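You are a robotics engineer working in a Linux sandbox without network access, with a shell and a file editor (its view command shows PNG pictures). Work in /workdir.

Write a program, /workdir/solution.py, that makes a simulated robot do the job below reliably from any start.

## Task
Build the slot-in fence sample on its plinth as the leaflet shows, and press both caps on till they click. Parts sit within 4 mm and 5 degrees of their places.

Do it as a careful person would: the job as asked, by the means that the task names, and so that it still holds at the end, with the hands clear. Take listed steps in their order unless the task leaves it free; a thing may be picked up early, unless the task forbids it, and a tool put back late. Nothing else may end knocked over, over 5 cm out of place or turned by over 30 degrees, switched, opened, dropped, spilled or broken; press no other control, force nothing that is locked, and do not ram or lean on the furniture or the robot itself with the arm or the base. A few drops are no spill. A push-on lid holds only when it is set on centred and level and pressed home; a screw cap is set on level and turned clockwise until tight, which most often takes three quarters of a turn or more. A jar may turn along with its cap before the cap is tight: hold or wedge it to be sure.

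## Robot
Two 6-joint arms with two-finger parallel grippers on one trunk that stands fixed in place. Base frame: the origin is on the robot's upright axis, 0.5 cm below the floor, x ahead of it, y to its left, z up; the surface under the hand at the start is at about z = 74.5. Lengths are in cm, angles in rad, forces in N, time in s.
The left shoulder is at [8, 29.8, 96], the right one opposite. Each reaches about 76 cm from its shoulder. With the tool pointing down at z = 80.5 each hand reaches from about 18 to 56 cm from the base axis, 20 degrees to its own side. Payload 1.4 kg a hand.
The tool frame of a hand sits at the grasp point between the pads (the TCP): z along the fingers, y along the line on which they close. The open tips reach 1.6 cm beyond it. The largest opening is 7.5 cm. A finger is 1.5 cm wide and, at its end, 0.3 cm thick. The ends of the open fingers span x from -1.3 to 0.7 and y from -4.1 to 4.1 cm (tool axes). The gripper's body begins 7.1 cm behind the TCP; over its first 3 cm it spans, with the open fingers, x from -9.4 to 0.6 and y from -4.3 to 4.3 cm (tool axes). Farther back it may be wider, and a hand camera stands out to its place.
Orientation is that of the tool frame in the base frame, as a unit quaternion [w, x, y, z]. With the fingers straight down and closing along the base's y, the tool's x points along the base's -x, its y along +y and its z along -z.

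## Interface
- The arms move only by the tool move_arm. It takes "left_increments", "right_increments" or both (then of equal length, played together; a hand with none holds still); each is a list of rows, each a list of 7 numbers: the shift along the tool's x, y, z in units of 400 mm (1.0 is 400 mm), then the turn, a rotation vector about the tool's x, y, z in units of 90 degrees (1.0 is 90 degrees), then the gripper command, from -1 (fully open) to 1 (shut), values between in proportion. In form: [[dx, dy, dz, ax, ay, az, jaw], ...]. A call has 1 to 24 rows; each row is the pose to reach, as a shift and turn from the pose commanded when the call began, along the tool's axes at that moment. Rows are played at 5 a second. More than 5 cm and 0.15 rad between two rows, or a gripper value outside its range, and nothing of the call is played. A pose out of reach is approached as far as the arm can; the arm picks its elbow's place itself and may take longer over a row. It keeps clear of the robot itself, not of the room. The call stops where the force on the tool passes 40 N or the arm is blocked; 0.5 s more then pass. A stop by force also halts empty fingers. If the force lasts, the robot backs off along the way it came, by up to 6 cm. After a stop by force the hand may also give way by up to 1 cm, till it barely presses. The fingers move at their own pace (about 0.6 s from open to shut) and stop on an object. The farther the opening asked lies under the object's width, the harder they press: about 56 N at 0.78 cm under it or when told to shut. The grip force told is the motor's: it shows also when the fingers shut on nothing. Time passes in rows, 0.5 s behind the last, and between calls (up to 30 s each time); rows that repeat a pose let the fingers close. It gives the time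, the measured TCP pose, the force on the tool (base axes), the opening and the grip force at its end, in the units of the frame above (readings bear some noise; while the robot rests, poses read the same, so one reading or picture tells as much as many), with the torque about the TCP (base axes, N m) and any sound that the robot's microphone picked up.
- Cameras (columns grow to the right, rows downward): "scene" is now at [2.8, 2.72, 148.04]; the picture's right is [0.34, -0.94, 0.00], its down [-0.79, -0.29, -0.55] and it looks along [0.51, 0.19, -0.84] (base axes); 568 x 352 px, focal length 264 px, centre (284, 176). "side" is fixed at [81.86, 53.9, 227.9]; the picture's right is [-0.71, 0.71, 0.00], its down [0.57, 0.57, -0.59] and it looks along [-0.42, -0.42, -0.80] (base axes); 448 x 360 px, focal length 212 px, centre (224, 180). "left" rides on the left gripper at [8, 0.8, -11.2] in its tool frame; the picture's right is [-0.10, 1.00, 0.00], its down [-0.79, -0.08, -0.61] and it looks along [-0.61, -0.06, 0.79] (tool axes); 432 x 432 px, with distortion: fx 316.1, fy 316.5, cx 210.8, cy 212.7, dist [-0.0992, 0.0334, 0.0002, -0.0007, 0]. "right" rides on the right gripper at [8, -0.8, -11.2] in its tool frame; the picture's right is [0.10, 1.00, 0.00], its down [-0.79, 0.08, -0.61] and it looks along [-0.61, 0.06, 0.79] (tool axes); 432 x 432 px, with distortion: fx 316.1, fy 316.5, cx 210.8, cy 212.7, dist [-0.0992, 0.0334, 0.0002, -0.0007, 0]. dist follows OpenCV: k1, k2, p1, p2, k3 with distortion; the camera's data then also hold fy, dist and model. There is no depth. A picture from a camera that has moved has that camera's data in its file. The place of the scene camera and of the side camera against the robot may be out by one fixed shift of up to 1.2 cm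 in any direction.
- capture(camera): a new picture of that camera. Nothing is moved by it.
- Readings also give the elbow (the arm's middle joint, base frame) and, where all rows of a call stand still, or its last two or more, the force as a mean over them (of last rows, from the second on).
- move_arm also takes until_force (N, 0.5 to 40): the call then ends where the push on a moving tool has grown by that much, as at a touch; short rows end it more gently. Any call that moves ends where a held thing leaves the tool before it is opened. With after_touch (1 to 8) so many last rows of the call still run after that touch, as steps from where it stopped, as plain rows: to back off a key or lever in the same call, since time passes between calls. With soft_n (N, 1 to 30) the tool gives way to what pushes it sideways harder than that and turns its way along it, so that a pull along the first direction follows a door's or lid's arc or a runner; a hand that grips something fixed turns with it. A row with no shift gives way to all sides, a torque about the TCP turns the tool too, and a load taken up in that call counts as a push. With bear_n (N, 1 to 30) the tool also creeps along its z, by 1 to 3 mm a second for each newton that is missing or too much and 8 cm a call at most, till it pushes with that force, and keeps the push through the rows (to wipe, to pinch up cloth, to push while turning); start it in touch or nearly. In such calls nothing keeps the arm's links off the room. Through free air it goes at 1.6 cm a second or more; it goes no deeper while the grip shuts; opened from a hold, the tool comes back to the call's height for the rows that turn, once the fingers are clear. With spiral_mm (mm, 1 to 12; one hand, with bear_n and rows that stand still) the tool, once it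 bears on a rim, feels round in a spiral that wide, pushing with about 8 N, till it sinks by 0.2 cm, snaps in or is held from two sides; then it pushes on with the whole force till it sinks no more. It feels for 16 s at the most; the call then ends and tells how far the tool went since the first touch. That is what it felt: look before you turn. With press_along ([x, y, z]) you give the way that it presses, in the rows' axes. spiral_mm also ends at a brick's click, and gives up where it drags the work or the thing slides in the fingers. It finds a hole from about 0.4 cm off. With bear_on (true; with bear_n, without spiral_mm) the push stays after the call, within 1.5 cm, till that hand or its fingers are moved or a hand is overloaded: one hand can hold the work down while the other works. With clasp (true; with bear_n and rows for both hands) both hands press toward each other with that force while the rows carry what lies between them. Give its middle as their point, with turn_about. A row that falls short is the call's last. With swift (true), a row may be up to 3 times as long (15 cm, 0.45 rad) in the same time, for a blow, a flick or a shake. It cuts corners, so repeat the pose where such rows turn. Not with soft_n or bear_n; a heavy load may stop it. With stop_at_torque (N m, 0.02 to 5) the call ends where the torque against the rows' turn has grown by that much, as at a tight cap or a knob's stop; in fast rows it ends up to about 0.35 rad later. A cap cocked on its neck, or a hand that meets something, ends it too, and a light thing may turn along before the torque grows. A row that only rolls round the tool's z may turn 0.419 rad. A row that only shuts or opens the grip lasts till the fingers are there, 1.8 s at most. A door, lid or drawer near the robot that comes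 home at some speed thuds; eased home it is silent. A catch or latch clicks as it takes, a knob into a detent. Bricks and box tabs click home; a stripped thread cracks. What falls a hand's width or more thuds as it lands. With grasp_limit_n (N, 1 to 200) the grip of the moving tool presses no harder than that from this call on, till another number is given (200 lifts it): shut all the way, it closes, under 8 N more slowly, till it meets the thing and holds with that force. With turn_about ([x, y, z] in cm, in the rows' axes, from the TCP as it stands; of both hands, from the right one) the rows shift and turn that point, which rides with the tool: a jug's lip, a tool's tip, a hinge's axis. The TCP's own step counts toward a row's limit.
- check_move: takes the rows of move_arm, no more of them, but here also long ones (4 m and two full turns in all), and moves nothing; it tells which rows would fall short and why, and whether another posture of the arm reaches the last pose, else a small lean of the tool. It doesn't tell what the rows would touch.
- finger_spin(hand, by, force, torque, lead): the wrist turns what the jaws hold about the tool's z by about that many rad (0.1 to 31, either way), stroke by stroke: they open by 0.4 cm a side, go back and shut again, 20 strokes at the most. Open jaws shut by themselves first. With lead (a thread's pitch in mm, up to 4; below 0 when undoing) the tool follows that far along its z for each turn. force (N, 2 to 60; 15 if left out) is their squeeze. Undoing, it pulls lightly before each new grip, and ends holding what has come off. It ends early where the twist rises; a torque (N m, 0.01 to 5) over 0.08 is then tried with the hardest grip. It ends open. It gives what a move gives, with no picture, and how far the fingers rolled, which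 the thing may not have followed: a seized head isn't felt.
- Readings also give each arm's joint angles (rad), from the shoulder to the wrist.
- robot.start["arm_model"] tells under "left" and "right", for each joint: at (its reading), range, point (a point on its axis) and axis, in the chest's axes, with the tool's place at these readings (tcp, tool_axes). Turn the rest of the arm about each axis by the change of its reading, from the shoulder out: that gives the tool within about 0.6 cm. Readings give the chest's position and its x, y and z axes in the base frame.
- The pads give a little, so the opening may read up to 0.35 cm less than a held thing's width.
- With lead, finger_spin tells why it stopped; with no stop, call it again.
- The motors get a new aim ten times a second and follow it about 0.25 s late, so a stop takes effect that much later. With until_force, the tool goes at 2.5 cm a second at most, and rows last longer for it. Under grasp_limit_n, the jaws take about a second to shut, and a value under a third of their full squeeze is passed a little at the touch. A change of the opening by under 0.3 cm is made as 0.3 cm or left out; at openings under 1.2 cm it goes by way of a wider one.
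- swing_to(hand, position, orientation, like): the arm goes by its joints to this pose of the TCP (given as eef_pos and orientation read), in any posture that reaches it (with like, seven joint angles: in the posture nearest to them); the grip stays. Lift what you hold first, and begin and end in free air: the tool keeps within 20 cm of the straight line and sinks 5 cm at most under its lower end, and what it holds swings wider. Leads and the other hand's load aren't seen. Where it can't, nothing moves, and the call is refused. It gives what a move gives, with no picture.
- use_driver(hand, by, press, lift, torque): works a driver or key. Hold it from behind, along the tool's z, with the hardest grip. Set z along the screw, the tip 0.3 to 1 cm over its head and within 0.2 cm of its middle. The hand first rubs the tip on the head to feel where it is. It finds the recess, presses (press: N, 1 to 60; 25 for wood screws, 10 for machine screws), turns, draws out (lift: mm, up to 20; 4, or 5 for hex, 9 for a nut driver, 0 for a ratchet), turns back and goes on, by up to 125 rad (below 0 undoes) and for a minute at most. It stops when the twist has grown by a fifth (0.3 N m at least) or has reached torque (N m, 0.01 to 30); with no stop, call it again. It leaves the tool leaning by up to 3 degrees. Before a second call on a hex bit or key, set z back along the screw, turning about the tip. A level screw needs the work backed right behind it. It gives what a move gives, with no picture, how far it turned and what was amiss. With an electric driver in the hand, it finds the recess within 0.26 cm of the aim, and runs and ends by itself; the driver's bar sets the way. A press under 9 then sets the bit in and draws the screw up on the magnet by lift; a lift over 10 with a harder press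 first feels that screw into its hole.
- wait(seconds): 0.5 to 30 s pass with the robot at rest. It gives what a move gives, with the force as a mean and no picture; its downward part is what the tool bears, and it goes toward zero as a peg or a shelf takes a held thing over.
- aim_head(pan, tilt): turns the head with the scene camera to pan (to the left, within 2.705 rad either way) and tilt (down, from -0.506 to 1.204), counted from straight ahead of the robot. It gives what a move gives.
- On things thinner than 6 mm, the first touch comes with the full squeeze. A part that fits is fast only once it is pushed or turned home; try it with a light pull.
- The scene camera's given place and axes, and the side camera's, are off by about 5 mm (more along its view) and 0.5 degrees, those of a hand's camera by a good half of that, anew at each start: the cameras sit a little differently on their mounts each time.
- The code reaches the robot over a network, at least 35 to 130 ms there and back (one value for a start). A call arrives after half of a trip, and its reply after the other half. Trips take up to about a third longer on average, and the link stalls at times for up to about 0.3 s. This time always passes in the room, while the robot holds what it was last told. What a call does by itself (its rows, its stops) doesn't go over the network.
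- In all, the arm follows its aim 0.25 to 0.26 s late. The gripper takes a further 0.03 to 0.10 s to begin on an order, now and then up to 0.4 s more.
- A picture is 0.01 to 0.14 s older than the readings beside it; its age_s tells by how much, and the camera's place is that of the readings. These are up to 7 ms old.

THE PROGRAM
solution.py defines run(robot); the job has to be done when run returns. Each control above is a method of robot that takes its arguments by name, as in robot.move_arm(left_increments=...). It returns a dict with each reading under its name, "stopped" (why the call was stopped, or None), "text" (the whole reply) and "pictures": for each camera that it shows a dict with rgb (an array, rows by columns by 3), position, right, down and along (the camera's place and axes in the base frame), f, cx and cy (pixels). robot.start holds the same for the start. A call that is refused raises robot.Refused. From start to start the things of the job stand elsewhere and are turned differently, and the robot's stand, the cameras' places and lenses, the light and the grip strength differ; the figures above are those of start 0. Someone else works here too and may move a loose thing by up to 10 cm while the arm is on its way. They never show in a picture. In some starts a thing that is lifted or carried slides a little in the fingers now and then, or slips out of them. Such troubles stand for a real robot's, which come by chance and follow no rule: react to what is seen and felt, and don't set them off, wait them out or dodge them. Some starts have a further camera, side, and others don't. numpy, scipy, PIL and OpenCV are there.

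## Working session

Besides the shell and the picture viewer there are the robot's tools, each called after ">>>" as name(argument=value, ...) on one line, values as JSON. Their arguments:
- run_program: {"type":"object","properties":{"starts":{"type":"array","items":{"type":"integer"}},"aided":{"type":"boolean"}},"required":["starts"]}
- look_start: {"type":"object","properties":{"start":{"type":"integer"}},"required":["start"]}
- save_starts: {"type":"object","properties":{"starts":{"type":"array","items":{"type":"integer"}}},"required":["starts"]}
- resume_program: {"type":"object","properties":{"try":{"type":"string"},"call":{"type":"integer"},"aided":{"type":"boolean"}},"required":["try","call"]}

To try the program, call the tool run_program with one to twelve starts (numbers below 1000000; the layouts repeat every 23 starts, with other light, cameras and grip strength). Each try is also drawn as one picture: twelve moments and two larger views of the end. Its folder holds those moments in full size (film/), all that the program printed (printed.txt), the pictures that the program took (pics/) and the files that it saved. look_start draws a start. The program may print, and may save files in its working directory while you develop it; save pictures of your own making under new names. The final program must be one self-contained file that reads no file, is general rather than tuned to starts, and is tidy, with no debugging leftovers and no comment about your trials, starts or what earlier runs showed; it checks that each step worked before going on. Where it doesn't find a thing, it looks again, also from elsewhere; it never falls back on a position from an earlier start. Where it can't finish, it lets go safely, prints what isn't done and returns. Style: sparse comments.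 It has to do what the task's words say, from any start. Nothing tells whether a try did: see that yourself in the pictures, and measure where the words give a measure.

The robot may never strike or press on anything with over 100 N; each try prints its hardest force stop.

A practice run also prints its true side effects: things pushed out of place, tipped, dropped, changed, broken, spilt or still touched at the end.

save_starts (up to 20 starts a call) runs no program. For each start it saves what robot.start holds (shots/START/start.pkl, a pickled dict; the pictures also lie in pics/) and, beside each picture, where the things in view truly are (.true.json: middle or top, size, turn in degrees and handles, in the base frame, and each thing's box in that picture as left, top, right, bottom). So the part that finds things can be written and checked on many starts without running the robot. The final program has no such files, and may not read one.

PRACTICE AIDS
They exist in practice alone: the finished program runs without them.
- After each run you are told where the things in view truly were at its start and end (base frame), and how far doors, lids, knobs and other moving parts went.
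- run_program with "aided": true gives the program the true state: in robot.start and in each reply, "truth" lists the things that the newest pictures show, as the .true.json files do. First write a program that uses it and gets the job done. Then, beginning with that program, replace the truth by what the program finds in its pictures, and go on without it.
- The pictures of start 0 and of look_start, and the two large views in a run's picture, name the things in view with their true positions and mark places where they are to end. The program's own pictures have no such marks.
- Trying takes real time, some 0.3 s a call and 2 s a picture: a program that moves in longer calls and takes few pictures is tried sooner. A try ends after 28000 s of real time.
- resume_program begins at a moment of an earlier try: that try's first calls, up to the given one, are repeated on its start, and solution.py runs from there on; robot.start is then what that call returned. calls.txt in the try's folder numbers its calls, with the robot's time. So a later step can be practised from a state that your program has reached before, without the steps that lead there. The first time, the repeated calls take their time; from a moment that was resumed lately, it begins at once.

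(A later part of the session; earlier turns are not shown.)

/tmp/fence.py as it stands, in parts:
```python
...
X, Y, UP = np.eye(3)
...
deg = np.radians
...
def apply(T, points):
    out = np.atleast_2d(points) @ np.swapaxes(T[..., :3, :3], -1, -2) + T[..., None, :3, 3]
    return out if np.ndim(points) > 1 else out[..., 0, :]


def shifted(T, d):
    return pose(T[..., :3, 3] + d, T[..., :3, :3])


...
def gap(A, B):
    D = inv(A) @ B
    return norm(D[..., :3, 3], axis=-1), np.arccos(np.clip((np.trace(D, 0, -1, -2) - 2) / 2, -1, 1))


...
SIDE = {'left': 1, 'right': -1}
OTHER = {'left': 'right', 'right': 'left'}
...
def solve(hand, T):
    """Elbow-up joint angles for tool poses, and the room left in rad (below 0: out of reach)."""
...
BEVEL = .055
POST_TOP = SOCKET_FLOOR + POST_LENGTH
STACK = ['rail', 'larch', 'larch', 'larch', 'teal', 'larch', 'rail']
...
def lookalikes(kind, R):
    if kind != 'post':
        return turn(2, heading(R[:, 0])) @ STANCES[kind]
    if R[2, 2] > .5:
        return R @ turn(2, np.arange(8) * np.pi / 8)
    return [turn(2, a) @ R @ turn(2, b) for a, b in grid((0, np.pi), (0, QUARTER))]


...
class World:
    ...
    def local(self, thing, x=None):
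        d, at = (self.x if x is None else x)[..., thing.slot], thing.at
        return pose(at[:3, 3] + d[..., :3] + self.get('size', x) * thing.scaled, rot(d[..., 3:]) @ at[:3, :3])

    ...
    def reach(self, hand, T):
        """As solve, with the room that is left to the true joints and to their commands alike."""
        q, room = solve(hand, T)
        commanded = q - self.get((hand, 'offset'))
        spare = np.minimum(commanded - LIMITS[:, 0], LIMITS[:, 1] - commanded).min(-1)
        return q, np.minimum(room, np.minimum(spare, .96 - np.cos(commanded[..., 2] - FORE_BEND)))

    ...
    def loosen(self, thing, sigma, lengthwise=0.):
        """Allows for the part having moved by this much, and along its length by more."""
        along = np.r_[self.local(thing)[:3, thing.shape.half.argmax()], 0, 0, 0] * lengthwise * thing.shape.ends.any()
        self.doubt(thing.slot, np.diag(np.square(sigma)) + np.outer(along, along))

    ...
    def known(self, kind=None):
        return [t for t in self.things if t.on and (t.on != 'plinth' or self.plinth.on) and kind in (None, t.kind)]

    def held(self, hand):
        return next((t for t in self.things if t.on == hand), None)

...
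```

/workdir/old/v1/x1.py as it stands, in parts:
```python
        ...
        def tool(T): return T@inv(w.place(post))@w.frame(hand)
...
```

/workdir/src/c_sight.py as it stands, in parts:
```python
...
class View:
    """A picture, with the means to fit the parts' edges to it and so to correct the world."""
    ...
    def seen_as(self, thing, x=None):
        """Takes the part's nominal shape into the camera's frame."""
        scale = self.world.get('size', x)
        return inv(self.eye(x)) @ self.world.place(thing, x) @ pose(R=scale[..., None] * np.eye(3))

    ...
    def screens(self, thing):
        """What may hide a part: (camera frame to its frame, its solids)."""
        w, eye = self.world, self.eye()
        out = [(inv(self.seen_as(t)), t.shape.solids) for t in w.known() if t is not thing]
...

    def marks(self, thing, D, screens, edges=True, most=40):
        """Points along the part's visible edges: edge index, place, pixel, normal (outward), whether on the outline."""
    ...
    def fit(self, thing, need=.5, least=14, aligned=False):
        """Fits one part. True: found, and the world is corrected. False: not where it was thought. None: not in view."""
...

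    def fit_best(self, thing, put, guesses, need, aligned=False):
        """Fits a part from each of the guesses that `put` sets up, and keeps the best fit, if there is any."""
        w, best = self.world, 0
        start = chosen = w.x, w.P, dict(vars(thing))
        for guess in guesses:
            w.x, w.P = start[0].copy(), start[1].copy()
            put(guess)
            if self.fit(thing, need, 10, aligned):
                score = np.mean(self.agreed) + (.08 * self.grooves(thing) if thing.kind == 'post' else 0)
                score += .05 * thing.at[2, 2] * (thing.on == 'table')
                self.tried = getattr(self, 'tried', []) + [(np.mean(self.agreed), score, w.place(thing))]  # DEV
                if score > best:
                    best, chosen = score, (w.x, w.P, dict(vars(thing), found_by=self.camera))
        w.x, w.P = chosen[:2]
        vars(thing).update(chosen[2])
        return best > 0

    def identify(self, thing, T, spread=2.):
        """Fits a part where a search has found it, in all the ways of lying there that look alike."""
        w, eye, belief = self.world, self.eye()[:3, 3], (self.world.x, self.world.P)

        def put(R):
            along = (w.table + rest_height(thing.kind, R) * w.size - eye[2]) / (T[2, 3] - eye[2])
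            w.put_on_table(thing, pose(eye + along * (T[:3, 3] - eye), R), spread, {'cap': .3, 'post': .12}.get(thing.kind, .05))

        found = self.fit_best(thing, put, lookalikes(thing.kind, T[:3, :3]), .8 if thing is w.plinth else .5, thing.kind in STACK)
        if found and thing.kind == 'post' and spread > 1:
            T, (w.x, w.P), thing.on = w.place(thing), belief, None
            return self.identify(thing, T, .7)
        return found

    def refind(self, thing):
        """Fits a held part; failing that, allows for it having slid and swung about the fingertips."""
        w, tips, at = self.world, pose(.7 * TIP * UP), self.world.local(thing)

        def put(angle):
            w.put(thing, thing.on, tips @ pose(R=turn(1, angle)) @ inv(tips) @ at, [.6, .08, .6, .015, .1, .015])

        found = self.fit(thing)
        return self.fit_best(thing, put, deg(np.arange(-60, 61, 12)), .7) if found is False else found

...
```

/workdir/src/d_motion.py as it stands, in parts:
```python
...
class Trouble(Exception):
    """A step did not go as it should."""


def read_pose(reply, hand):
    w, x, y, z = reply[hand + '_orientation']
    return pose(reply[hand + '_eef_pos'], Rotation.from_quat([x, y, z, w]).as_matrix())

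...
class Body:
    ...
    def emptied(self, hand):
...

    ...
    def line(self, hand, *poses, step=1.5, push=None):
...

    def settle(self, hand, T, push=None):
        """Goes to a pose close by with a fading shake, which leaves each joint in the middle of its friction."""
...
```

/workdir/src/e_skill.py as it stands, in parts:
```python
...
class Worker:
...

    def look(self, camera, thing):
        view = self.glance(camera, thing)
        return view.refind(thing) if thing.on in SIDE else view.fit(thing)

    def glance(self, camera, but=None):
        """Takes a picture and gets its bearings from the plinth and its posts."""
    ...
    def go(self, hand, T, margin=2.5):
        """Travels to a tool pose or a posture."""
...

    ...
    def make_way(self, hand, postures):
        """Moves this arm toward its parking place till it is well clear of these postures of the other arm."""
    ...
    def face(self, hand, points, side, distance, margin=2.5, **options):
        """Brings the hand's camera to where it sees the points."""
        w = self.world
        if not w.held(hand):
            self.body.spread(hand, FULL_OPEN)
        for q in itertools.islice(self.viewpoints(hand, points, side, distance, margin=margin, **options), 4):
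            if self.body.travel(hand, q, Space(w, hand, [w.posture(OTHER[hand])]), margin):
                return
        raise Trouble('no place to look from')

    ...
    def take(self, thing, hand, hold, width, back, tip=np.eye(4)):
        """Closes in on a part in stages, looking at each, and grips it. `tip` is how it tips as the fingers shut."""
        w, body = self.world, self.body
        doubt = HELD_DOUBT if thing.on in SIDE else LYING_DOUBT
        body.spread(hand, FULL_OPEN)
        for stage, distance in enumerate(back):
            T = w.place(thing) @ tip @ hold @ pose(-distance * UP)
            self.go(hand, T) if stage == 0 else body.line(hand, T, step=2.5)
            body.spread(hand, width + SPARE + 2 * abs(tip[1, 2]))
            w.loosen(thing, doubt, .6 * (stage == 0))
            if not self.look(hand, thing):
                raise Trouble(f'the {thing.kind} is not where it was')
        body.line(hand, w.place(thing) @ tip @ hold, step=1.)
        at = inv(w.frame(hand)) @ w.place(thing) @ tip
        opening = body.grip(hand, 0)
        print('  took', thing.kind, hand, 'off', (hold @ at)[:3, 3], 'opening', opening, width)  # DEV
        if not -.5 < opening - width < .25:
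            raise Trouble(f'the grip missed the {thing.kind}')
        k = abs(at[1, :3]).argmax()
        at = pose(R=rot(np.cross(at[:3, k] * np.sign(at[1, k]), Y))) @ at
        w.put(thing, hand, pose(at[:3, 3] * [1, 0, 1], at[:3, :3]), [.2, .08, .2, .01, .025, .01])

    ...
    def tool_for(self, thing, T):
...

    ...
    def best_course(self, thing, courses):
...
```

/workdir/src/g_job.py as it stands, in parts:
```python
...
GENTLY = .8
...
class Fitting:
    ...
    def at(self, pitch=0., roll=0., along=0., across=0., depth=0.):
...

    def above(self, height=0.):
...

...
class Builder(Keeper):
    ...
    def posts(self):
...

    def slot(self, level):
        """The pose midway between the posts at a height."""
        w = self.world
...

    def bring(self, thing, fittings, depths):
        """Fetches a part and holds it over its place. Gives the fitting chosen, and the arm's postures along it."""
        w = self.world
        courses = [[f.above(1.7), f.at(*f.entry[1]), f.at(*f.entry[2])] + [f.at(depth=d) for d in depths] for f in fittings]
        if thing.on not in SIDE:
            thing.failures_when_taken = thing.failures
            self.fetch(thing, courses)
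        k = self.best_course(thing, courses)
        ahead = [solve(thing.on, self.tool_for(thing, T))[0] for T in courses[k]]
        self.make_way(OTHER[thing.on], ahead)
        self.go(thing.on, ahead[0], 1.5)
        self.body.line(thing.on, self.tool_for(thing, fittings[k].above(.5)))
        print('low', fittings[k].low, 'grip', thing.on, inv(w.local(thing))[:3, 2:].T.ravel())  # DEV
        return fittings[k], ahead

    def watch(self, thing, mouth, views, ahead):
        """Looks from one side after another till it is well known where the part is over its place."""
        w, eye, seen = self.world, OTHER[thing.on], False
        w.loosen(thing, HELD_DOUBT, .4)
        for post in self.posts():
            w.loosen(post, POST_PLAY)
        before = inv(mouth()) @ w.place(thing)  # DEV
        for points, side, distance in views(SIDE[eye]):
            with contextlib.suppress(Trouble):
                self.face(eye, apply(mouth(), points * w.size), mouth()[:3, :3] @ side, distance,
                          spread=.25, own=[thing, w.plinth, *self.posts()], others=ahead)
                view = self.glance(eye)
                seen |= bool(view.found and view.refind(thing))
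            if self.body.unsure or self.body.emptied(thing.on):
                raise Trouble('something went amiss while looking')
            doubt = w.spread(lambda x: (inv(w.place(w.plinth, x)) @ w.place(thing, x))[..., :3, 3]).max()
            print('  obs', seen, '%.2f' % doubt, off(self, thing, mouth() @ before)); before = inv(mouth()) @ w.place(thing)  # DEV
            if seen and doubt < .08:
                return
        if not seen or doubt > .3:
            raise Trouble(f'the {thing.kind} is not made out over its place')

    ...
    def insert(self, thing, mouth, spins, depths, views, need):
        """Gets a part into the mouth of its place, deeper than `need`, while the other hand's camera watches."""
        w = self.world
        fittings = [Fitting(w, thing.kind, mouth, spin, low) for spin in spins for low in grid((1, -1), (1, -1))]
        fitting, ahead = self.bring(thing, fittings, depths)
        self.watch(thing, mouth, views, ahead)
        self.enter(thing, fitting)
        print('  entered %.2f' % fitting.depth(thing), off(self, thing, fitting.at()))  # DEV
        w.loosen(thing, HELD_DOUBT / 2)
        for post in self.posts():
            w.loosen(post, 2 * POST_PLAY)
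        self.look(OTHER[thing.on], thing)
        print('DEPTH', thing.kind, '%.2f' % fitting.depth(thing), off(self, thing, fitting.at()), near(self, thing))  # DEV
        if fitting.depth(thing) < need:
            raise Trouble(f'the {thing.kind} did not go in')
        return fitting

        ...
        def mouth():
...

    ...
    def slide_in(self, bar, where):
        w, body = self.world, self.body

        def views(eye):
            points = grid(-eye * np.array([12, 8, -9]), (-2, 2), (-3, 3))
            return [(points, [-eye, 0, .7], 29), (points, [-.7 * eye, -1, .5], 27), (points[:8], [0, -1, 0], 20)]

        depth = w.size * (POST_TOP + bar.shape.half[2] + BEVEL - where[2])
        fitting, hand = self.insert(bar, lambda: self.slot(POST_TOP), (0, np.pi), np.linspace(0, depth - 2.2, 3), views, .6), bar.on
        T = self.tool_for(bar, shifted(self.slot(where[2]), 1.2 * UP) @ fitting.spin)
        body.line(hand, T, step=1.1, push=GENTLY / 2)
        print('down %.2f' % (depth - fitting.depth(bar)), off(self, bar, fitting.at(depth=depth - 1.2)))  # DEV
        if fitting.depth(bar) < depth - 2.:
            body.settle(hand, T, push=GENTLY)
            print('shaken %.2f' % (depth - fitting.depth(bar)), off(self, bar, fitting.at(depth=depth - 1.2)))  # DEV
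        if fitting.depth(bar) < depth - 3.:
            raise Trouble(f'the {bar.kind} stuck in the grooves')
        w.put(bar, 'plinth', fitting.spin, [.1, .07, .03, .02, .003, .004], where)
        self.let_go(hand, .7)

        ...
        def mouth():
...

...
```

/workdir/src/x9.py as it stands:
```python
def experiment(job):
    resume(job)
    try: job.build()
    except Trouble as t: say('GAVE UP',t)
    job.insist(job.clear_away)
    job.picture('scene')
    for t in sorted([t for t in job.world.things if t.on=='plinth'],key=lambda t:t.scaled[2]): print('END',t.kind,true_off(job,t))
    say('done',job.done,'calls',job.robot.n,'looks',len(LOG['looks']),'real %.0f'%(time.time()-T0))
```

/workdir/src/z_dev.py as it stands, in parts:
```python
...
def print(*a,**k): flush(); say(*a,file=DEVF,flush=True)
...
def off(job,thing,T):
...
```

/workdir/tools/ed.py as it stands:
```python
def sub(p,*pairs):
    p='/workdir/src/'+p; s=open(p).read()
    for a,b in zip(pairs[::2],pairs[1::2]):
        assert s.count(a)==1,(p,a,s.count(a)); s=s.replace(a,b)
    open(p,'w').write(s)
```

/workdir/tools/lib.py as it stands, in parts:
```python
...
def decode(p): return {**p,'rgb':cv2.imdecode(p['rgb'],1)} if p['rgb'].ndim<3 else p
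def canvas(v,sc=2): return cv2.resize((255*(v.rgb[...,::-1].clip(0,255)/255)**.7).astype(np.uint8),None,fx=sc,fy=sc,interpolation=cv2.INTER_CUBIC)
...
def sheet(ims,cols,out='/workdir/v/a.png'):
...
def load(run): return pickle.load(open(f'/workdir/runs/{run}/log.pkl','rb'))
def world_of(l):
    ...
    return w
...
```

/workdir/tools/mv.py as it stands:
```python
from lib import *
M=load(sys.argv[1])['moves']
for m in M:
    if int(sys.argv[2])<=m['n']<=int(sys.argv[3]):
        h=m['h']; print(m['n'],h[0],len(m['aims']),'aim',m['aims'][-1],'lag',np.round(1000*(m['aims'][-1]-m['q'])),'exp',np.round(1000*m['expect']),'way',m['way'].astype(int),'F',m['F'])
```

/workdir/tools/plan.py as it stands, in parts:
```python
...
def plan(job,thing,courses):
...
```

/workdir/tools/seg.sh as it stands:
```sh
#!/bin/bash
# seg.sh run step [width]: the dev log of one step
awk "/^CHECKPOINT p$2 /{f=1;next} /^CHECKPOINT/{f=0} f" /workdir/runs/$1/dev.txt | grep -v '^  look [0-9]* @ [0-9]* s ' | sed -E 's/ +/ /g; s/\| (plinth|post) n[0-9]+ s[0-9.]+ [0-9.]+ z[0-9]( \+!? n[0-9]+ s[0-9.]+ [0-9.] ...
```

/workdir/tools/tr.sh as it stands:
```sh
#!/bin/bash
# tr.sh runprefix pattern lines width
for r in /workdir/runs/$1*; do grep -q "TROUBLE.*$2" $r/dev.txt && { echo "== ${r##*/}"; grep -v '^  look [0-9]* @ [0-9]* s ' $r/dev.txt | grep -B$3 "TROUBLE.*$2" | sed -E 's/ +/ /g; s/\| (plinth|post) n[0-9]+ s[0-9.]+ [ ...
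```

```bash
cd /workdir/tools && export OMP_NUM_THREADS=1 && cat shows.py lib.py && python shows.py 4 0.85 029_start52:36,37 029_start55:36,37 029_start51:37 029_start50:112,113 029_start47:98
```

```text
from lib import *
# shows.py cols scale run:look,look ...
sc=float(sys.argv[2]); ims=[]
for a in sys.argv[3:]:
    run,ks=a.split(':'); L=load(run)['looks']
    for k in ks.split(','):
        l=L[int(k)]; im=cv2.imdecode(l['pic']['rgb'],1)[...,::-1]; im=cv2.resize((255*(im/255)**.7).astype(np.uint8),None,fx=sc,fy=sc,interpolation=cv2.INTER_CUBIC)
        if not os.environ.get('RAW'):
            for ok,f in l['fits']: dots(im,f,ok,sc)
        cv2.putText(im,run[9:]+':'+k+l['cam'][0],(3,16),0,.6,(0,255,255),2); ims.append(im)
sheet(ims,int(sys.argv[1]))
import glob,pickle,os,sys,time
_src=''.join(open(f).read() for f in sorted(glob.glob('/workdir/src/[a-g]_*.py')))
open('/tmp/fence.py','w').write(_src); sys.path.insert(0,'/tmp')
from fence import *
np.set_printoptions(precision=3,suppress=True,linewidth=220)
KIND={'fence plinth':'plinth','grooved post':'post','fence rail':'rail','larch slat':'larch','teal slat':'teal','pyramid cap':'cap'}
def meas(r,h):
    w,x,y,z=r[h+'_orientation']; return pose(r[h+'_eef_pos'],Rotation.from_quat([x,y,z,w]).as_matrix())
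def take(w,r):
    for h in SIDE: w.moved(h,np.delete(np.array(r[h+'_joint angles']),2)); w.opening[h]=r[h+'_opening']
def decode(p): return {**p,'rgb':cv2.imdecode(p['rgb'],1)} if p['rgb'].ndim<3 else p
def canvas(v,sc=2): return cv2.resize((255*(v.rgb[...,::-1].clip(0,255)/255)**.7).astype(np.uint8),None,fx=sc,fy=sc,interpolation=cv2.INTER_CUBIC)
def dots(im,l,ok,sc=2):
    for p,a,f in zip(l['u'],l['agree'],l['found']): cv2.circle(im,tuple(np.round((p+.5)*sc-.5).astype(int)),0,((0,255,0) if ok else (255,200,0)) if a else (0,0,255) if f else (255,0,255),2)
def sheet(ims,cols,out='/workdir/v/a.png'):
    h=max(i.shape[0] for i in ims);w=max(i.shape[1] for i in ims); M=np.zeros((-(-len(ims)//cols)*h,cols*w,3),np.uint8)
    for k,i in enumerate(ims): M[k//cols*h:k//cols*h+i.shape[0],k%cols*w:k%cols*w+i.shape[1]]=i
    cv2.imwrite(out,M)
import zlib
def load(run): return pickle.load(open(f'/workdir/runs/{run}/log.pkl','rb'))
def world_of(l):
    d=pickle.loads(zlib.decompress(l['world'])); w=World(74.)
    for k,v in d.items():
        if k!='things': setattr(w,k,v)
    w.P=w.L.astype(float)@w.L.T.astype(float)
    for t,e in zip(w.things,d['things']): t.__dict__.update(e)
    return w
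def view_of(l): w=world_of(l); return w,View(w,l['cam'],decode(l['pic']))
def overlay(v,sc=2):
    im=canvas(v,sc); w=v.world
    for t in w.known():
        e,p,u,n,o=v.marks(t,v.seen_as(t),[])
        for a in u: cv2.circle(im,tuple(np.round((a+.5)*sc-.5).astype(int)),0,{'rail':(0,0,255),'post':(0,255,255)}.get(t.kind,(0,255,0)),2)
    return im
def job_of(l):
    job=Builder.__new__(Builder); job.world=world_of(l); job.rng=np.random.default_rng(0); job.ruled_out=[]; return job,job.world
```

View /workdir/v/a.png

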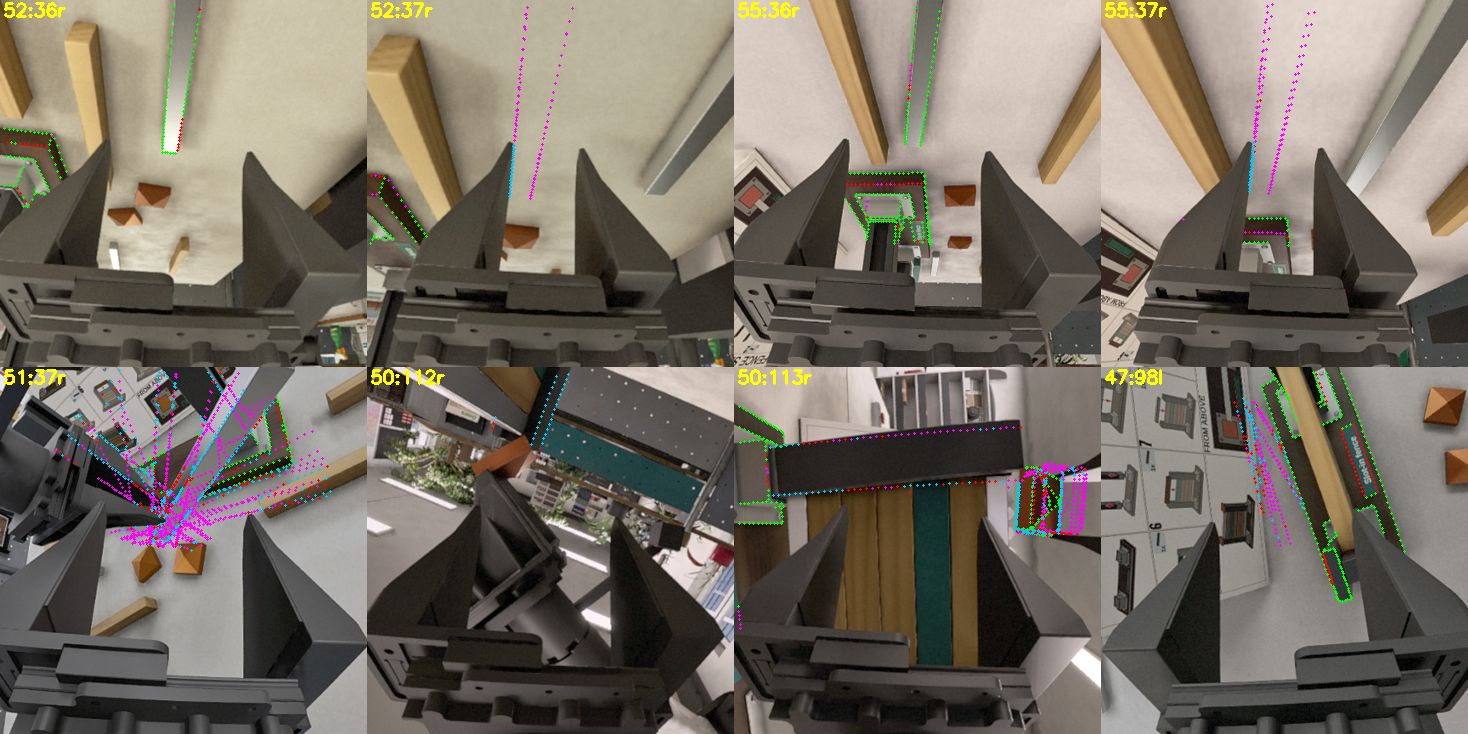

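```bash
cd /workdir/tools && export OMP_NUM_THREADS=1 && ./seg.sh 029_start50 9 170 | head -12; python mv.py 029_start50 428 452 | cut -c1-190; ./seg.sh 029_start51 2 600 | grep 'look 37'; grep -h anchor ../runs/029_*/dev.txt | awk '$3=="False"{print $4,$5}' | sort -n | tail -25 | tr '\n' ';'
```

```text
 anchor left False 0.76 0.010
 look 109 @ 426 l P P | cap n112 s35.3 0.92 z0
inspect cap off mm [-0.03 -0. 0.01] deg [ -0. 0. -89.76] 
fetch cap [37.45 33.62 74.58] cost 1.24 left tip -0 None
 look 110 @ 428 l P | cap n74 s4.1 0.95 z1
 look 111 @ 430 l P | cap n99 s5.9 0.94 z1
 took cap left off [-0.29 -0.17 -0.18] opening 4.55 4.60227008934612
 anchor left False 2.78 0.101
low [ 1. -1. 0.] grip left [ 0. -0.77 -0.64 -0. -0.22 0.66]
 look 112 @ 440 r | post! n32 s2.6 0.84 z25
 obs False 0.28 off mm [ 0.71 -0.69 0.32] deg [-0.15 0.07 0.18]
 look 113 @ 443 r P | post! n84 s1.3 0.21 z1 | cap! n76 s5.3 0.49 z18 | cap n92 s10.2 0.98 z20 | cap n92 s10.8 0.98 z9 | cap n92 s11.3 1.00 z6 | cap n92 s11.8 0.98 z13 | 
429 l 5 aim [0.301 0.544 2.18  0.441 2.453 1.649] lag [ -6.   1.  14. -11.   8. -11.] exp [-4. 12.  8. -3.  8. -6.] way [-1  1  1 -1  1 -1] F [-0.3, -0.4, 1.0]
431 l 5 aim [0.201 0.61  2.226 0.216 2.456 1.503] lag [-12.  17.   9. -28.   4. -12.] exp [-4. 11.  9. -7.  8. -7.] way [-1  1  1 -1  1 -1] F [-2.5, -3.3, 5.8]
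432 l 2 aim [0.201 0.61  2.226 0.216 2.456 1.503] lag [-5. 17.  6. -9. -0. -5.] exp [-5. 12.  9. -8.  8. -8.] way [-1  1  1 -1  1 -1] F [0.0, -1.8, 4.6]
433 l 4 aim [0.201 0.442 2.192 0.383 2.468 1.5  ] lag [  0. -14.   2.  -6.  11.  -1.] exp [ -5. -16. -11.   8.  12.  -8.] way [-1 -1 -1  1  1 -1] F [0.2, 0.1, -3.0]
435 l 29 aim [ 0.093 -0.083  2.001  0.078  1.967 -0.035] lag [-40. -18.  -1. -25.  79. -28.] exp [ -4. -14.   8. -17.   8.  -8.] way [-1 -1  1 -1  1 -1] F [1.4, -6.4, 0.9]
437 l 3 aim [ 0.095 -0.08   2.043  0.015  1.971 -0.036] lag [-38.  -7.   4. -16.  76. -31.] exp [ -5. -16.   5. -25.   9.  -9.] way [-1 -1  1 -1  1 -1] F [1.4, -4.9, 0.6]
439 r 34 aim [ 0.731  0.769  1.101  0.039  0.824 -0.568] lag [  3.  20.  -9. -19.  -2.  -4.] exp [  4.  19. -12. -12.  -8.  -6.] way [ 1  1 -1 -1 -1 -1] F [-2.8, -2.9, -0.6]
442 r 30 aim [ 0.948  1.087  1.516 -1.033  1.693  1.756] lag [  6.  15.   5. -14.  11.   5.] exp [  4.  19.   7. -12.   8.   6.] way [ 1  1  1 -1  1  1] F [1.8, 1.4, 1.9]
444 l 20 aim [0.033 0.56  0.916 1.227 1.856 0.169] lag [ -5.  21. -28.  23.  -6.   8.] exp [ -5.  11. -13.   9.  -5.   6.] way [-1  1 -1  1 -1  1] F [-3.2, 0.1, -2.3]
447 r 42 aim [-1.13  -0.199  1.693  1.176  1.538 -0.012] lag [  3. -11.   5.  12.  -1.  -0.] exp [-4. -9.  7. 12. -8. -6.] way [-1 -1  1  1 -1 -1] F [2.3, -0.1, 0.3]
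449 l 3 aim [0.034 0.6   0.781 1.323 1.854 0.171] lag [ -4.  21. -29.  19.  -3.  10.] exp [ -4.  11. -12.   8.  -5.   7.] way [-1  1 -1  1 -1  1] F [-4.3, 0.0, -2.5]
450 l 2 aim [0.034 0.538 0.898 1.24  1.869 0.171] lag [ -1. -22.   6. -17.   5.   7.] exp [ -4. -19.   7.  -6.   9.   7.] way [-1 -1  1 -1  1  1] F [3.9, 0.2, 2.0]
452 r 38 aim [ 0.751  0.751  1.134  0.225  0.944 -1.404] lag [-1. 13.  5.  2. -5. -4.] exp [ 3. 18.  7. 15. -8. -6.] way [ 1  1  1  1 -1 -1] F [-0.8, -0.8, 0.6]
 look 37 @ 113 r P | post! n48 s0.6 0.30 z0 | rail! n113 s11.0 0.23 z1 | rail! n103 s11.3 0.23 z1 | rail! n111 s13.8 0.26 z3 | rail! n109 s17.4 0.18 z2 | rail! n111 s22.1 0.53 z5 | rail! n109 s27.6 0.51 z2 | rail! n113 s30.2 0.23 z0 | rail! n97 s29.5 0.24 z13 | rail! n100 s20.4 0.26 z5 | rail! n93 s14.6 0.24 z1 | rail! n88 s11.0 0.27 z3 | rail! n44 s8.8 0.10 z22
0.85 0.018;0.85 0.018;0.86 0.019;0.86 0.034;0.87 0.029;0.89 0.023;0.89 0.025;0.90 0.027;0.91 0.028;0.92 0.019;0.92 0.029;0.93 0.023;0.95 0.016;1.08 0.043;1.12 0.041;1.13 0.030;1.13 0.033;1.22 0.039;1.49 0.052;1.60 0.057;2.16 0.096;2.62 0.065;2.78 0.101;4.88 0.178;7.68 0.183;
```

```bash
cd /workdir/tools && export OMP_NUM_THREADS=1 && cat > rf.py <<'EOF'
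from lib import *
import re
ims=[]
for run in sorted(os.listdir('/workdir/runs')):
    if run[:3] not in sys.argv[1].split(',') or not os.path.exists(f'/workdir/runs/{run}/log.pkl'): continue
    L=load(run)['looks']
    for k,l in enumerate(L):
        if l['cam']=='scene' or not any('!' in n for n in l['notes']): continue
        w=world_of(l); held=[t for t in w.things if t.on in SIDE and t.on!=l['cam']]
        if not held: continue
        t=held[0]
        if not any(n.startswith('| %s!'%t.kind) for n in l['notes']): continue
        v=View(w,l['cam'],decode(l['pic']))
        w.loosen(w.plinth, [.02, .02, 0, 0, 0, .0005])
        for th in w.known('plinth') + [p for p in w.known('post') if p.on == 'plinth']: v.fit(th,least=24)
        x,P=w.x.copy(),w.P.copy(); T0=w.local(t)
        if v.fit(t) is not False: continue
        n0,s0=len(v.last['u']),v.last['support']
        w.x,w.P=x,P
        r=v.refind(t); far,tu=gap(T0,w.local(t))
        print(run,k,t.kind,'plain n%d %.2f'%(n0,s0),'->',r,'%.1f cm %.0f deg'%(far,np.degrees(tu)),['%.2f'%a[0] for a in getattr(v,'tried',[])][:6])
        im=canvas(v,1); e,p,u,n,o=v.marks(t,v.seen_as(t),v.screens(t))
        for a in u: cv2.circle(im,tuple(np.round(a).astype(int)),0,(0,255,0) if r else (0,0,255),2)
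        cv2.putText(im,run[2:3]+run[9:]+':%d'%k,(3,22),0,.8,(0,255,255),2); ims.append(cv2.resize(im,None,fx=.7,fy=.7,interpolation=cv2.INTER_AREA))
sheet(ims[:30],6)
EOF
python - <<'EOF'
from ed import sub
sub('c_sight.py',"def fit_best(self, thing, put, guesses, need, aligned=False):","def fit_best(self, thing, put, guesses, need, least=10, aligned=False):",
"if self.fit(thing, need, 10, aligned):","if self.fit(thing, need, least, aligned):",
"        found = self.fit_best(thing, put, lookalikes(thing.kind, T[:3, :3]), .8 if thing is w.plinth else .5, thing.kind in STACK)\n",
"        need = .8 if thing is w.plinth else .5\n        found = self.fit_best(thing, put, lookalikes(thing.kind, T[:3, :3]), need, aligned=thing.kind in STACK)\n",
"deg(np.arange(-60, 61, 12)), .7) if","deg(np.arange(-60, 61, 12)), .75, 40) if")
EOF
time python rf.py 026,027,029
```

```text
026_start10 33 post plain n61 0.35 -> False 0.0 cm 0 deg []
026_start10 34 post plain n57 0.45 -> True 1.9 cm 16 deg ['0.70']
026_start13 43 rail plain n37 0.62 -> True 0.2 cm 1 deg ['0.84', '0.83']
026_start8 109 rail plain n58 0.48 -> True 0.4 cm 19 deg ['0.82']
027_start10 42 rail plain n49 0.51 -> True 0.5 cm 5 deg ['0.99', '1.00']
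027_start10 55 larch plain n31 0.03 -> True 0.4 cm 0 deg ['0.87', '0.82', '0.90', '0.90', '0.64']
027_start14 50 rail plain n37 0.10 -> True 0.7 cm 2 deg ['0.97', '0.97']
027_start14 82 larch plain n26 0.60 -> True 0.1 cm 2 deg ['0.86']
027_start14 101 larch plain n85 0.16 -> True 5.7 cm 33 deg ['0.87', '0.84']
027_start16 108 rail plain n38 0.38 -> True 0.7 cm 5 deg ['0.84']
027_start16 114 rail plain n34 0.34 -> False 0.0 cm 0 deg []
027_start19 85 teal plain n64 0.41 -> True 0.5 cm 2 deg ['0.84', '0.86', '0.85', '0.82']
027_start22 53 larch plain n18 0.40 -> False 0.0 cm 0 deg []
029_start47 75 larch plain n22 0.98 -> False 0.0 cm 0 deg []
029_start48 52 larch plain n52 0.47 -> True 0.6 cm 1 deg ['0.90', '0.87', '0.92', '0.65']
029_start48 107 rail plain n68 0.11 -> True 1.2 cm 2 deg ['0.92', '0.91', '0.89', '0.86']
029_start48 110 rail plain n59 0.45 -> True 0.9 cm 4 deg ['0.73', '0.86', '0.80']
029_start50 23 post plain n71 0.23 -> True 2.3 cm 10 deg ['0.86', '0.80', '0.81', '0.78']
029_start50 113 cap plain n77 0.49 -> True 1.4 cm 38 deg ['0.98', '0.98', '0.98', '0.98']
029_start51 37 rail plain n113 0.23 -> False 0.0 cm 0 deg []
029_start52 77 larch plain n24 0.46 -> False 0.0 cm 0 deg []
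029_start53 75 larch plain n19 1.00 -> True 1.8 cm 29 deg ['0.81']
029_start55 65 larch plain n37 0.46 -> True 0.5 cm 1 deg ['0.64', '0.92', '0.92']
029_start59 38 rail plain n12 0.75 -> True 0.3 cm 0 deg ['0.98']
029_start59 39 rail plain n26 0.29 -> True 0.4 cm 18 deg ['0.83']
029_start59 40 rail plain n25 0.28 -> True 0.2 cm 17 deg ['0.89', '0.89']
real	1m4.019s
user	1m2.698s
sys	0m0.532s
```

View /workdir/v/a.png

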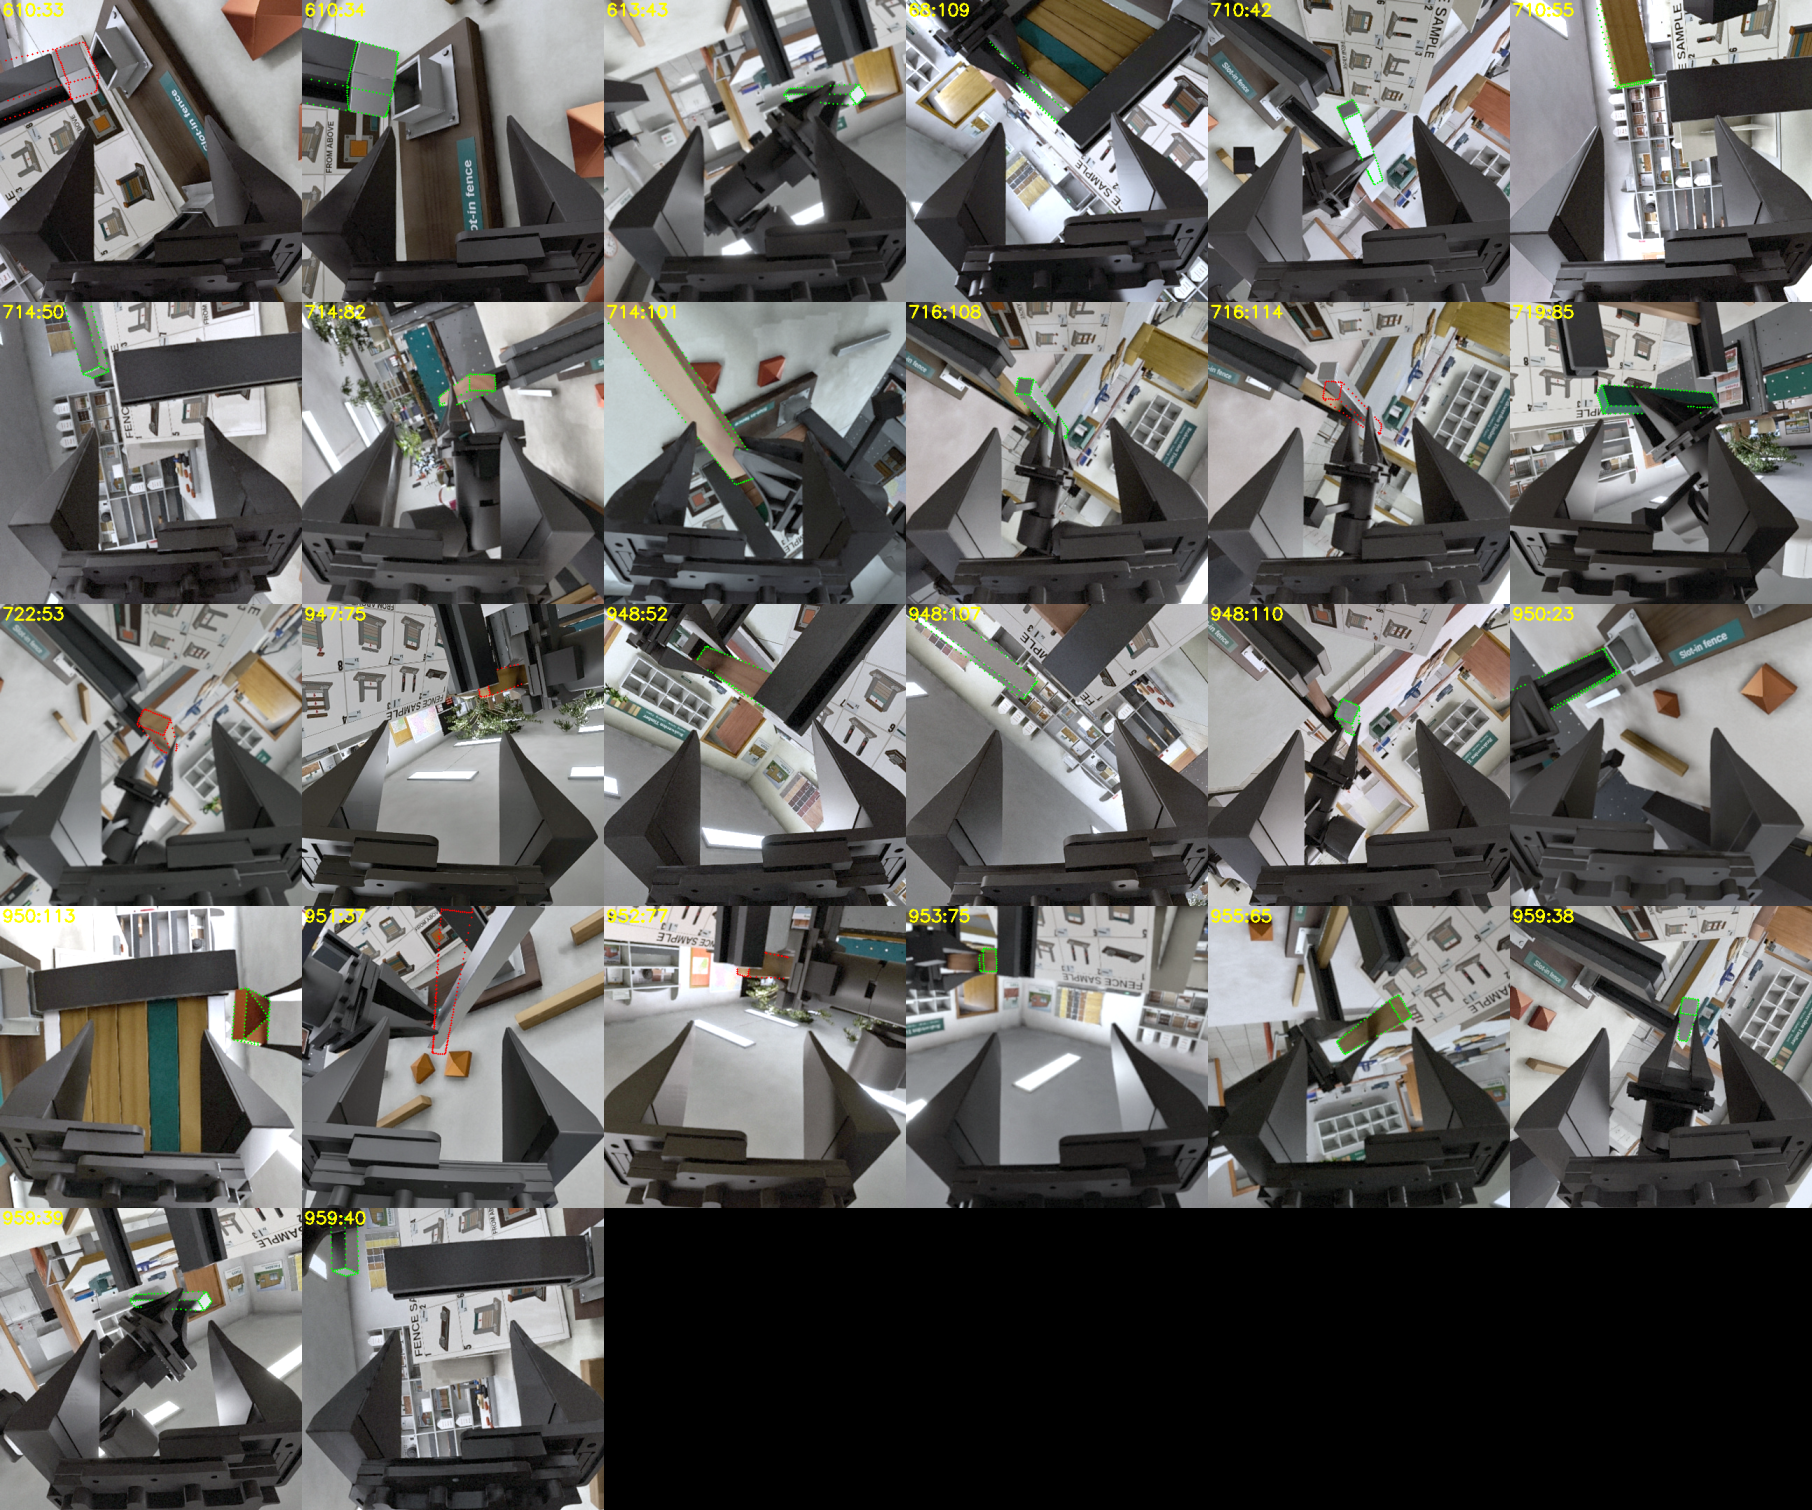

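```bash
cd /workdir/tools && export OMP_NUM_THREADS=1 && grep -n "CHECKPOINT\|TROUBLE" ../runs/029_start51/dev.txt | sed -n 1,12p | cut -c1-60; ./seg.sh 029_start51 5 150 | grep -v '^ look' | head -40; python mv.py 029_start51 280 286 | cut -c1-190; grep -h '^down' ../runs/02[679]_*/dev.txt | awk '{print $2}' | sort -n | awk '{a[NR]=$1} END{print NR, a[1], a[int(NR/2)], a[int(NR*.9)], a[NR-8], a[NR-6],a[NR-4],a[NR-3],a[NR-2],a[NR-1],a[NR]}'
```

```text
31:CHECKPOINT p0 40 clock 97.7 real 104
52:CHECKPOINT p1 69 clock 166.3 real 186
71:CHECKPOINT p2 94 clock 224.0 real 254
80:TROUBLE the rail is not where it was
82:TROUBLE the rail lies badly in the hand
106:CHECKPOINT p3 163 clock 396.4 real 457
129:CHECKPOINT p4 203 clock 486.9 real 572
155:CHECKPOINT p5 247 clock 584.4 real 704
179:TROUBLE the larch stuck in the grooves
196:CHECKPOINT p6 313 clock 740.7 real 972
221:CHECKPOINT p7 355 clock 842.9 real 1110
245:CHECKPOINT p8 397 clock 937.1 real 1245
inspect larch off mm [ 0.18 -0.41 -0.04] deg [ 0. -0. -0.16] 
fetch larch [ 56.42 -18.23 75.97] cost 2.76 right tip -10 [30.03 -4.82 90.13]
 took larch right off [-0. -0.1 -0.05] opening 1.74 1.7164838023886413
 took larch left off [-0.09 0.03 0.15] opening 2.96 2.9352888691734758
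low [1. 1. 0.] grip left [ 0.34 -0.94 -0. -2.33 0.57 0. ]
 obs True 0.17 off mm [ 0.29 -0.66 -0.54] deg [ 0.5 -0.32 -2.21]
 obs True 0.09 off mm [-1.43 -0.06 1.09] deg [0.06 0.2 0.01]
 obs True 0.07 off mm [ 0.54 0.09 -0.3 ] deg [-0.03 0. -0.01]
 start off mm [-0.11 -0.18 0.37] deg [-0.32 0.22 0.06]
 entered 1.92 off mm [ 0.59 -2.17 -19.97] deg [ 0.8 -0.38 -0.27]
DEPTH larch 1.92 off mm [ 1.22 -1.49 -19.97] deg [ 0.81 -0.38 -0.59] true [56.5, 15.9, 100.0] y88.0 t1
down 8.70 off mm [-5.92 -0.4 72.09] deg [-8.44 0.91 -0.65]
shaken 8.71 off mm [-6.5 -1.04 71.48] deg [-8.98 1.24 -0.77]
TROUBLE the larch stuck in the grooves
 anchor left False 7.68 0.183
low [1. 1. 0.] grip left [ 0.38 -0.93 0.01 -2.3 0.62 -0.03]
 obs True 0.18 off mm [-1.37 -0.33 0.1 ] deg [ 0.42 -0.77 1.36]
 obs True 0.09 off mm [ 1.6 -0.61 -0.08] deg [-0.07 -0.01 -0.03]
 obs True 0.07 off mm [-1. 0.62 0.43] deg [ 0.06 -0.09 0. ]
 start off mm [-1.28 -1.61 -5.14] deg [ 0.68 -0.15 -0.09]
 entered 1.72 off mm [ 0.71 -1.11 -18.29] deg [ 0.99 -0.53 0.03]
DEPTH larch 1.72 off mm [ 0.42 -1.07 -18.28] deg [ 0.99 -0.53 0.02] true [56.7, 15.9, 100.1] y88.0 t1
down 1.29 off mm [-1.35 1.25 0.11] deg [ 0.63 -0.37 -0.52]
SEATED larch 0.6 off mm [-0.01 0.38 -1.09] deg [-0.28 0.51 -0.04] TRUE [ 2. -0.9 -2.3] y0 t0 
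281 l 33 aim [ 0.611  0.667  1.887 -0.978  2.491 -1.573] lag [-3.  7. -8.  3.  0. -9.] exp [ -4.  10. -13.   5.  -8. -11.] way [-1  1 -1  1 -1 -1] F [-2.3, 2.0, 0.1]
283 l 9 aim [ 0.624  0.937  1.873 -1.268  2.514 -1.576] lag [ -3. 111.   2. 102.  20. 106.] exp [  4.  11. -12. -19.   7. -11.] way [ 1  1 -1 -1  1 -1] F [-17.2, 10.2, 20.9]
284 l 15 aim [ 0.62   0.924  1.884 -1.251  2.506 -1.566] lag [ -7.  90.  18. 133.  15. 115.] exp [ 0. -5. -3. -7. -2. -3.] way [0 0 0 0 0 0] F [-11.3, 6.8, 17.0]
226 0.41 0.97 1.27 1.91 1.95 2.16 2.42 2.89 7.44 8.70
```

```bash
cd /workdir/tools && export OMP_NUM_THREADS=1 && python - <<'EOF'
from ed import sub
sub('e_skill.py','''    def look(self, camera, thing):
        view = self.glance(camera, thing)
        return view.refind(thing) if thing.on in SIDE else view.fit(thing)
''','''    def spot(self, view, thing):
        """Fits a part. One that has swung in the fingers calls for a new plan."""
        if thing.on not in SIDE:
            return view.fit(thing)
        before, found = self.world.local(thing), view.refind(thing)
        if gap(before, self.world.local(thing))[1] > deg(12):
            raise Trouble(f'the {thing.kind} has swung in the fingers')
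        return found
''',"            if not self.look(hand, thing):","            if not self.spot(self.glance(hand, thing), thing):")
sub('g_job.py','''        courses = [[f.above(1.7), f.at(*f.entry[1]), f.at(*f.entry[2])] + [f.at(depth=d) for d in depths] for f in fittings]
''','''        courses = [[f.above(1.7)] + [f.at(*f.entry[k]) for k in (1, 2, 4)] + [f.at(depth=d) for d in depths] for f in fittings]
''','''        k = self.best_course(thing, courses)
        ahead = [solve(thing.on, self.tool_for(thing, T))[0] for T in courses[k]]
        self.make_way(OTHER[thing.on], ahead)
        self.go(thing.on, ahead[0], 1.5)
        self.body.line(thing.on, self.tool_for(thing, fittings[k].above(.5)))
''','''        hand, k = thing.on, self.best_course(thing, courses)
        ahead = solve(hand, self.tool_for(thing, np.array(courses[k])))[0]
        Q, room = w.reach(hand, self.tool_for(thing, fittings[k].above(np.linspace([4.7], 1.7, 7))))
        high = Q[(room >= 0).argmax()]
        self.make_way(OTHER[hand], [high, *ahead])
        self.go(hand, high, 2.)
        self.body.line(hand, self.tool_for(thing, fittings[k].above(.5)))
''','''            with contextlib.suppress(Trouble):
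                self.face(eye, apply(mouth(), points * w.size), mouth()[:3, :3] @ side, distance,
                          spread=.25, own=[thing, w.plinth, *self.posts()], others=ahead)
                view = self.glance(eye)
                seen |= bool(view.found and view.refind(thing))
            if self.body.unsure or self.body.emptied(thing.on):
                raise Trouble('something went amiss while looking')
''','''            try:
                self.face(eye, apply(mouth(), points * w.size), mouth()[:3, :3] @ side, distance,
                          spread=.25, own=[thing, w.plinth, *self.posts()], others=ahead)
            except NoViewpoint:
                continue
            view = self.glance(eye)
            seen |= bool(view.found and self.spot(view, thing))
''','''        self.look(OTHER[thing.on], thing)
''','''        astray = self.glance(OTHER[thing.on]).fit(thing) is False and thing.kind not in STACK
''',"        if fitting.depth(thing) < need:","        if astray or fitting.depth(thing) < need:",
'''        T = self.tool_for(bar, shifted(self.slot(where[2]), 1.2 * UP) @ fitting.spin)
        body.line(hand, T, step=1.1, push=GENTLY / 2)
        print('down %.2f' % (depth - fitting.depth(bar)), off(self, bar, fitting.at(depth=depth - 1.2)))  # DEV
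        if fitting.depth(bar) < depth - 2.:
            body.settle(hand, T, push=GENTLY)
            print('shaken %.2f' % (depth - fitting.depth(bar)), off(self, bar, fitting.at(depth=depth - 1.2)))  # DEV
        if fitting.depth(bar) < depth - 3.:
''','''        height = depth - fitting.depth(bar)
        for _ in range(8):
            goal = max(height - 4.5, 1.2)
            body.line(hand, tool(goal), step=1.1, push=GENTLY / 2)
            height = depth - fitting.depth(bar)
            print('down %.2f %.2f' % (height, goal), off(self, bar, fitting.at(depth=depth - goal)))  # DEV
            if height < 2. and goal < 1.3:
                break
            if height > goal + 1.:  # More push would only wedge it.
                body.settle(hand, tool(height), push=0.)
        if height > 3.:
''','''        depth = w.size * (POST_TOP + bar.shape.half[2] + BEVEL - where[2])
''','''        def tool(above):
            return self.tool_for(bar, self.slot(where[2] + above / w.size) @ fitting.spin)

        depth = w.size * (POST_TOP + bar.shape.half[2] + BEVEL - where[2])
''')
sub('d_motion.py','''    """A step did not go as it should."""
''','''    """A step did not go as it should."""


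class NoViewpoint(Trouble):
    """A camera cannot be brought to where it would see what is asked."""
''')
sub('e_skill.py',"raise Trouble('no place to look from')","raise NoViewpoint('there is no place to look from')")
EOF
cd /workdir && tools/build.sh src/x9.py; cd tools; ./tr.sh 02 'slipped out' 2 140
```

```text
1856 solution.pygrep: /workdir/runs/020_start0/dev.txt: No such file or directory
grep: /workdir/runs/021_start0/dev.txt: No such file or directory
grep: /workdir/runs/022_start23/dev.txt: No such file or directory
grep: /workdir/runs/022_start24/dev.txt: No such file or directory
grep: /workdir/runs/022_start25/dev.txt: No such file or directory
grep: /workdir/runs/022_start26/dev.txt: No such file or directory
```

```bash
cd /workdir/tools && export OMP_NUM_THREADS=1 && grep -H '^   ! ' ../runs/02[3-9]_*/dev.txt | grep -v "None {'heard': \['a snap\|None {'heard': 'snap" | sed 's#../runs/##; s#/dev.txt##' | cut -c1-190 | grep -v -i 'snap' | head -30
```

```text
025_start0:   ! 321 stopped in row 6 (left hand): the held thing left the tool; the commanded pose is now the measured one {'stopped in row 6 (left hand)': 'the held thing left the tool; the
025_start0:   ! 334 stopped in row 4 (left hand): the held thing left the tool; the commanded pose is now the measured one {'stopped in row 4 (left hand)': 'the held thing left the tool; the
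025_start0:   ! 355 None {'left hand out of reach, approached as far as the arm can': 'row 2 (row 2: the arm would meet the other arm; short by 0.4 cm and 0.0 rad)'}
025_start0:   ! 385 stopped in row 4 (left hand): the held thing left the tool; the commanded pose is now the measured one {'stopped in row 4 (left hand)': 'the held thing left the tool; the
025_start0:   ! 404 stopped in row 4 (left hand): the held thing left the tool; the commanded pose is now the measured one {'stopped in row 4 (left hand)': 'the held thing left the tool; the
026_start7:   ! 437 None {'right hand out of reach, approached as far as the arm can': 'row 5 (row 5: joint 4 at its end (1 is at the shoulder); short by 0.6 cm and 0.052 rad)'}
027_start21:   ! 437 None {'left hand out of reach, approached as far as the arm can': "row 1 (row 1: the arm can't take that pose from this posture; short by 0.0 cm and 0.052 rad)"}
028_start22:   ! 465 stopped in row 4 (right hand): the arm was blocked; the commanded pose is now the measured one {'stopped in row 4 (right hand)': 'the arm was blocked; the commanded pose
029_start47:   ! 113 stopped in row 5 (left hand): the held thing left the tool; the commanded pose is now the measured one {'stopped in row 5 (left hand)': 'the held thing left the tool; th
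029_start47:   ! 330 stopped in row 5 (left hand): the held thing left the tool; the commanded pose is now the measured one {'stopped in row 5 (left hand)': 'the held thing left the tool; th
029_start48:   ! 330 stopped in row 18 (left hand): the held thing left the tool; the commanded pose is now the measured one {'heard': 'thud', 'stopped in row 18 (left hand)': 'the held thin
029_start48:   ! 449 stopped in row 22 (left hand): the held thing left the tool; the commanded pose is now the measured one {'heard': 'thud', 'stopped in row 22 (left hand)': 'the held thin
```

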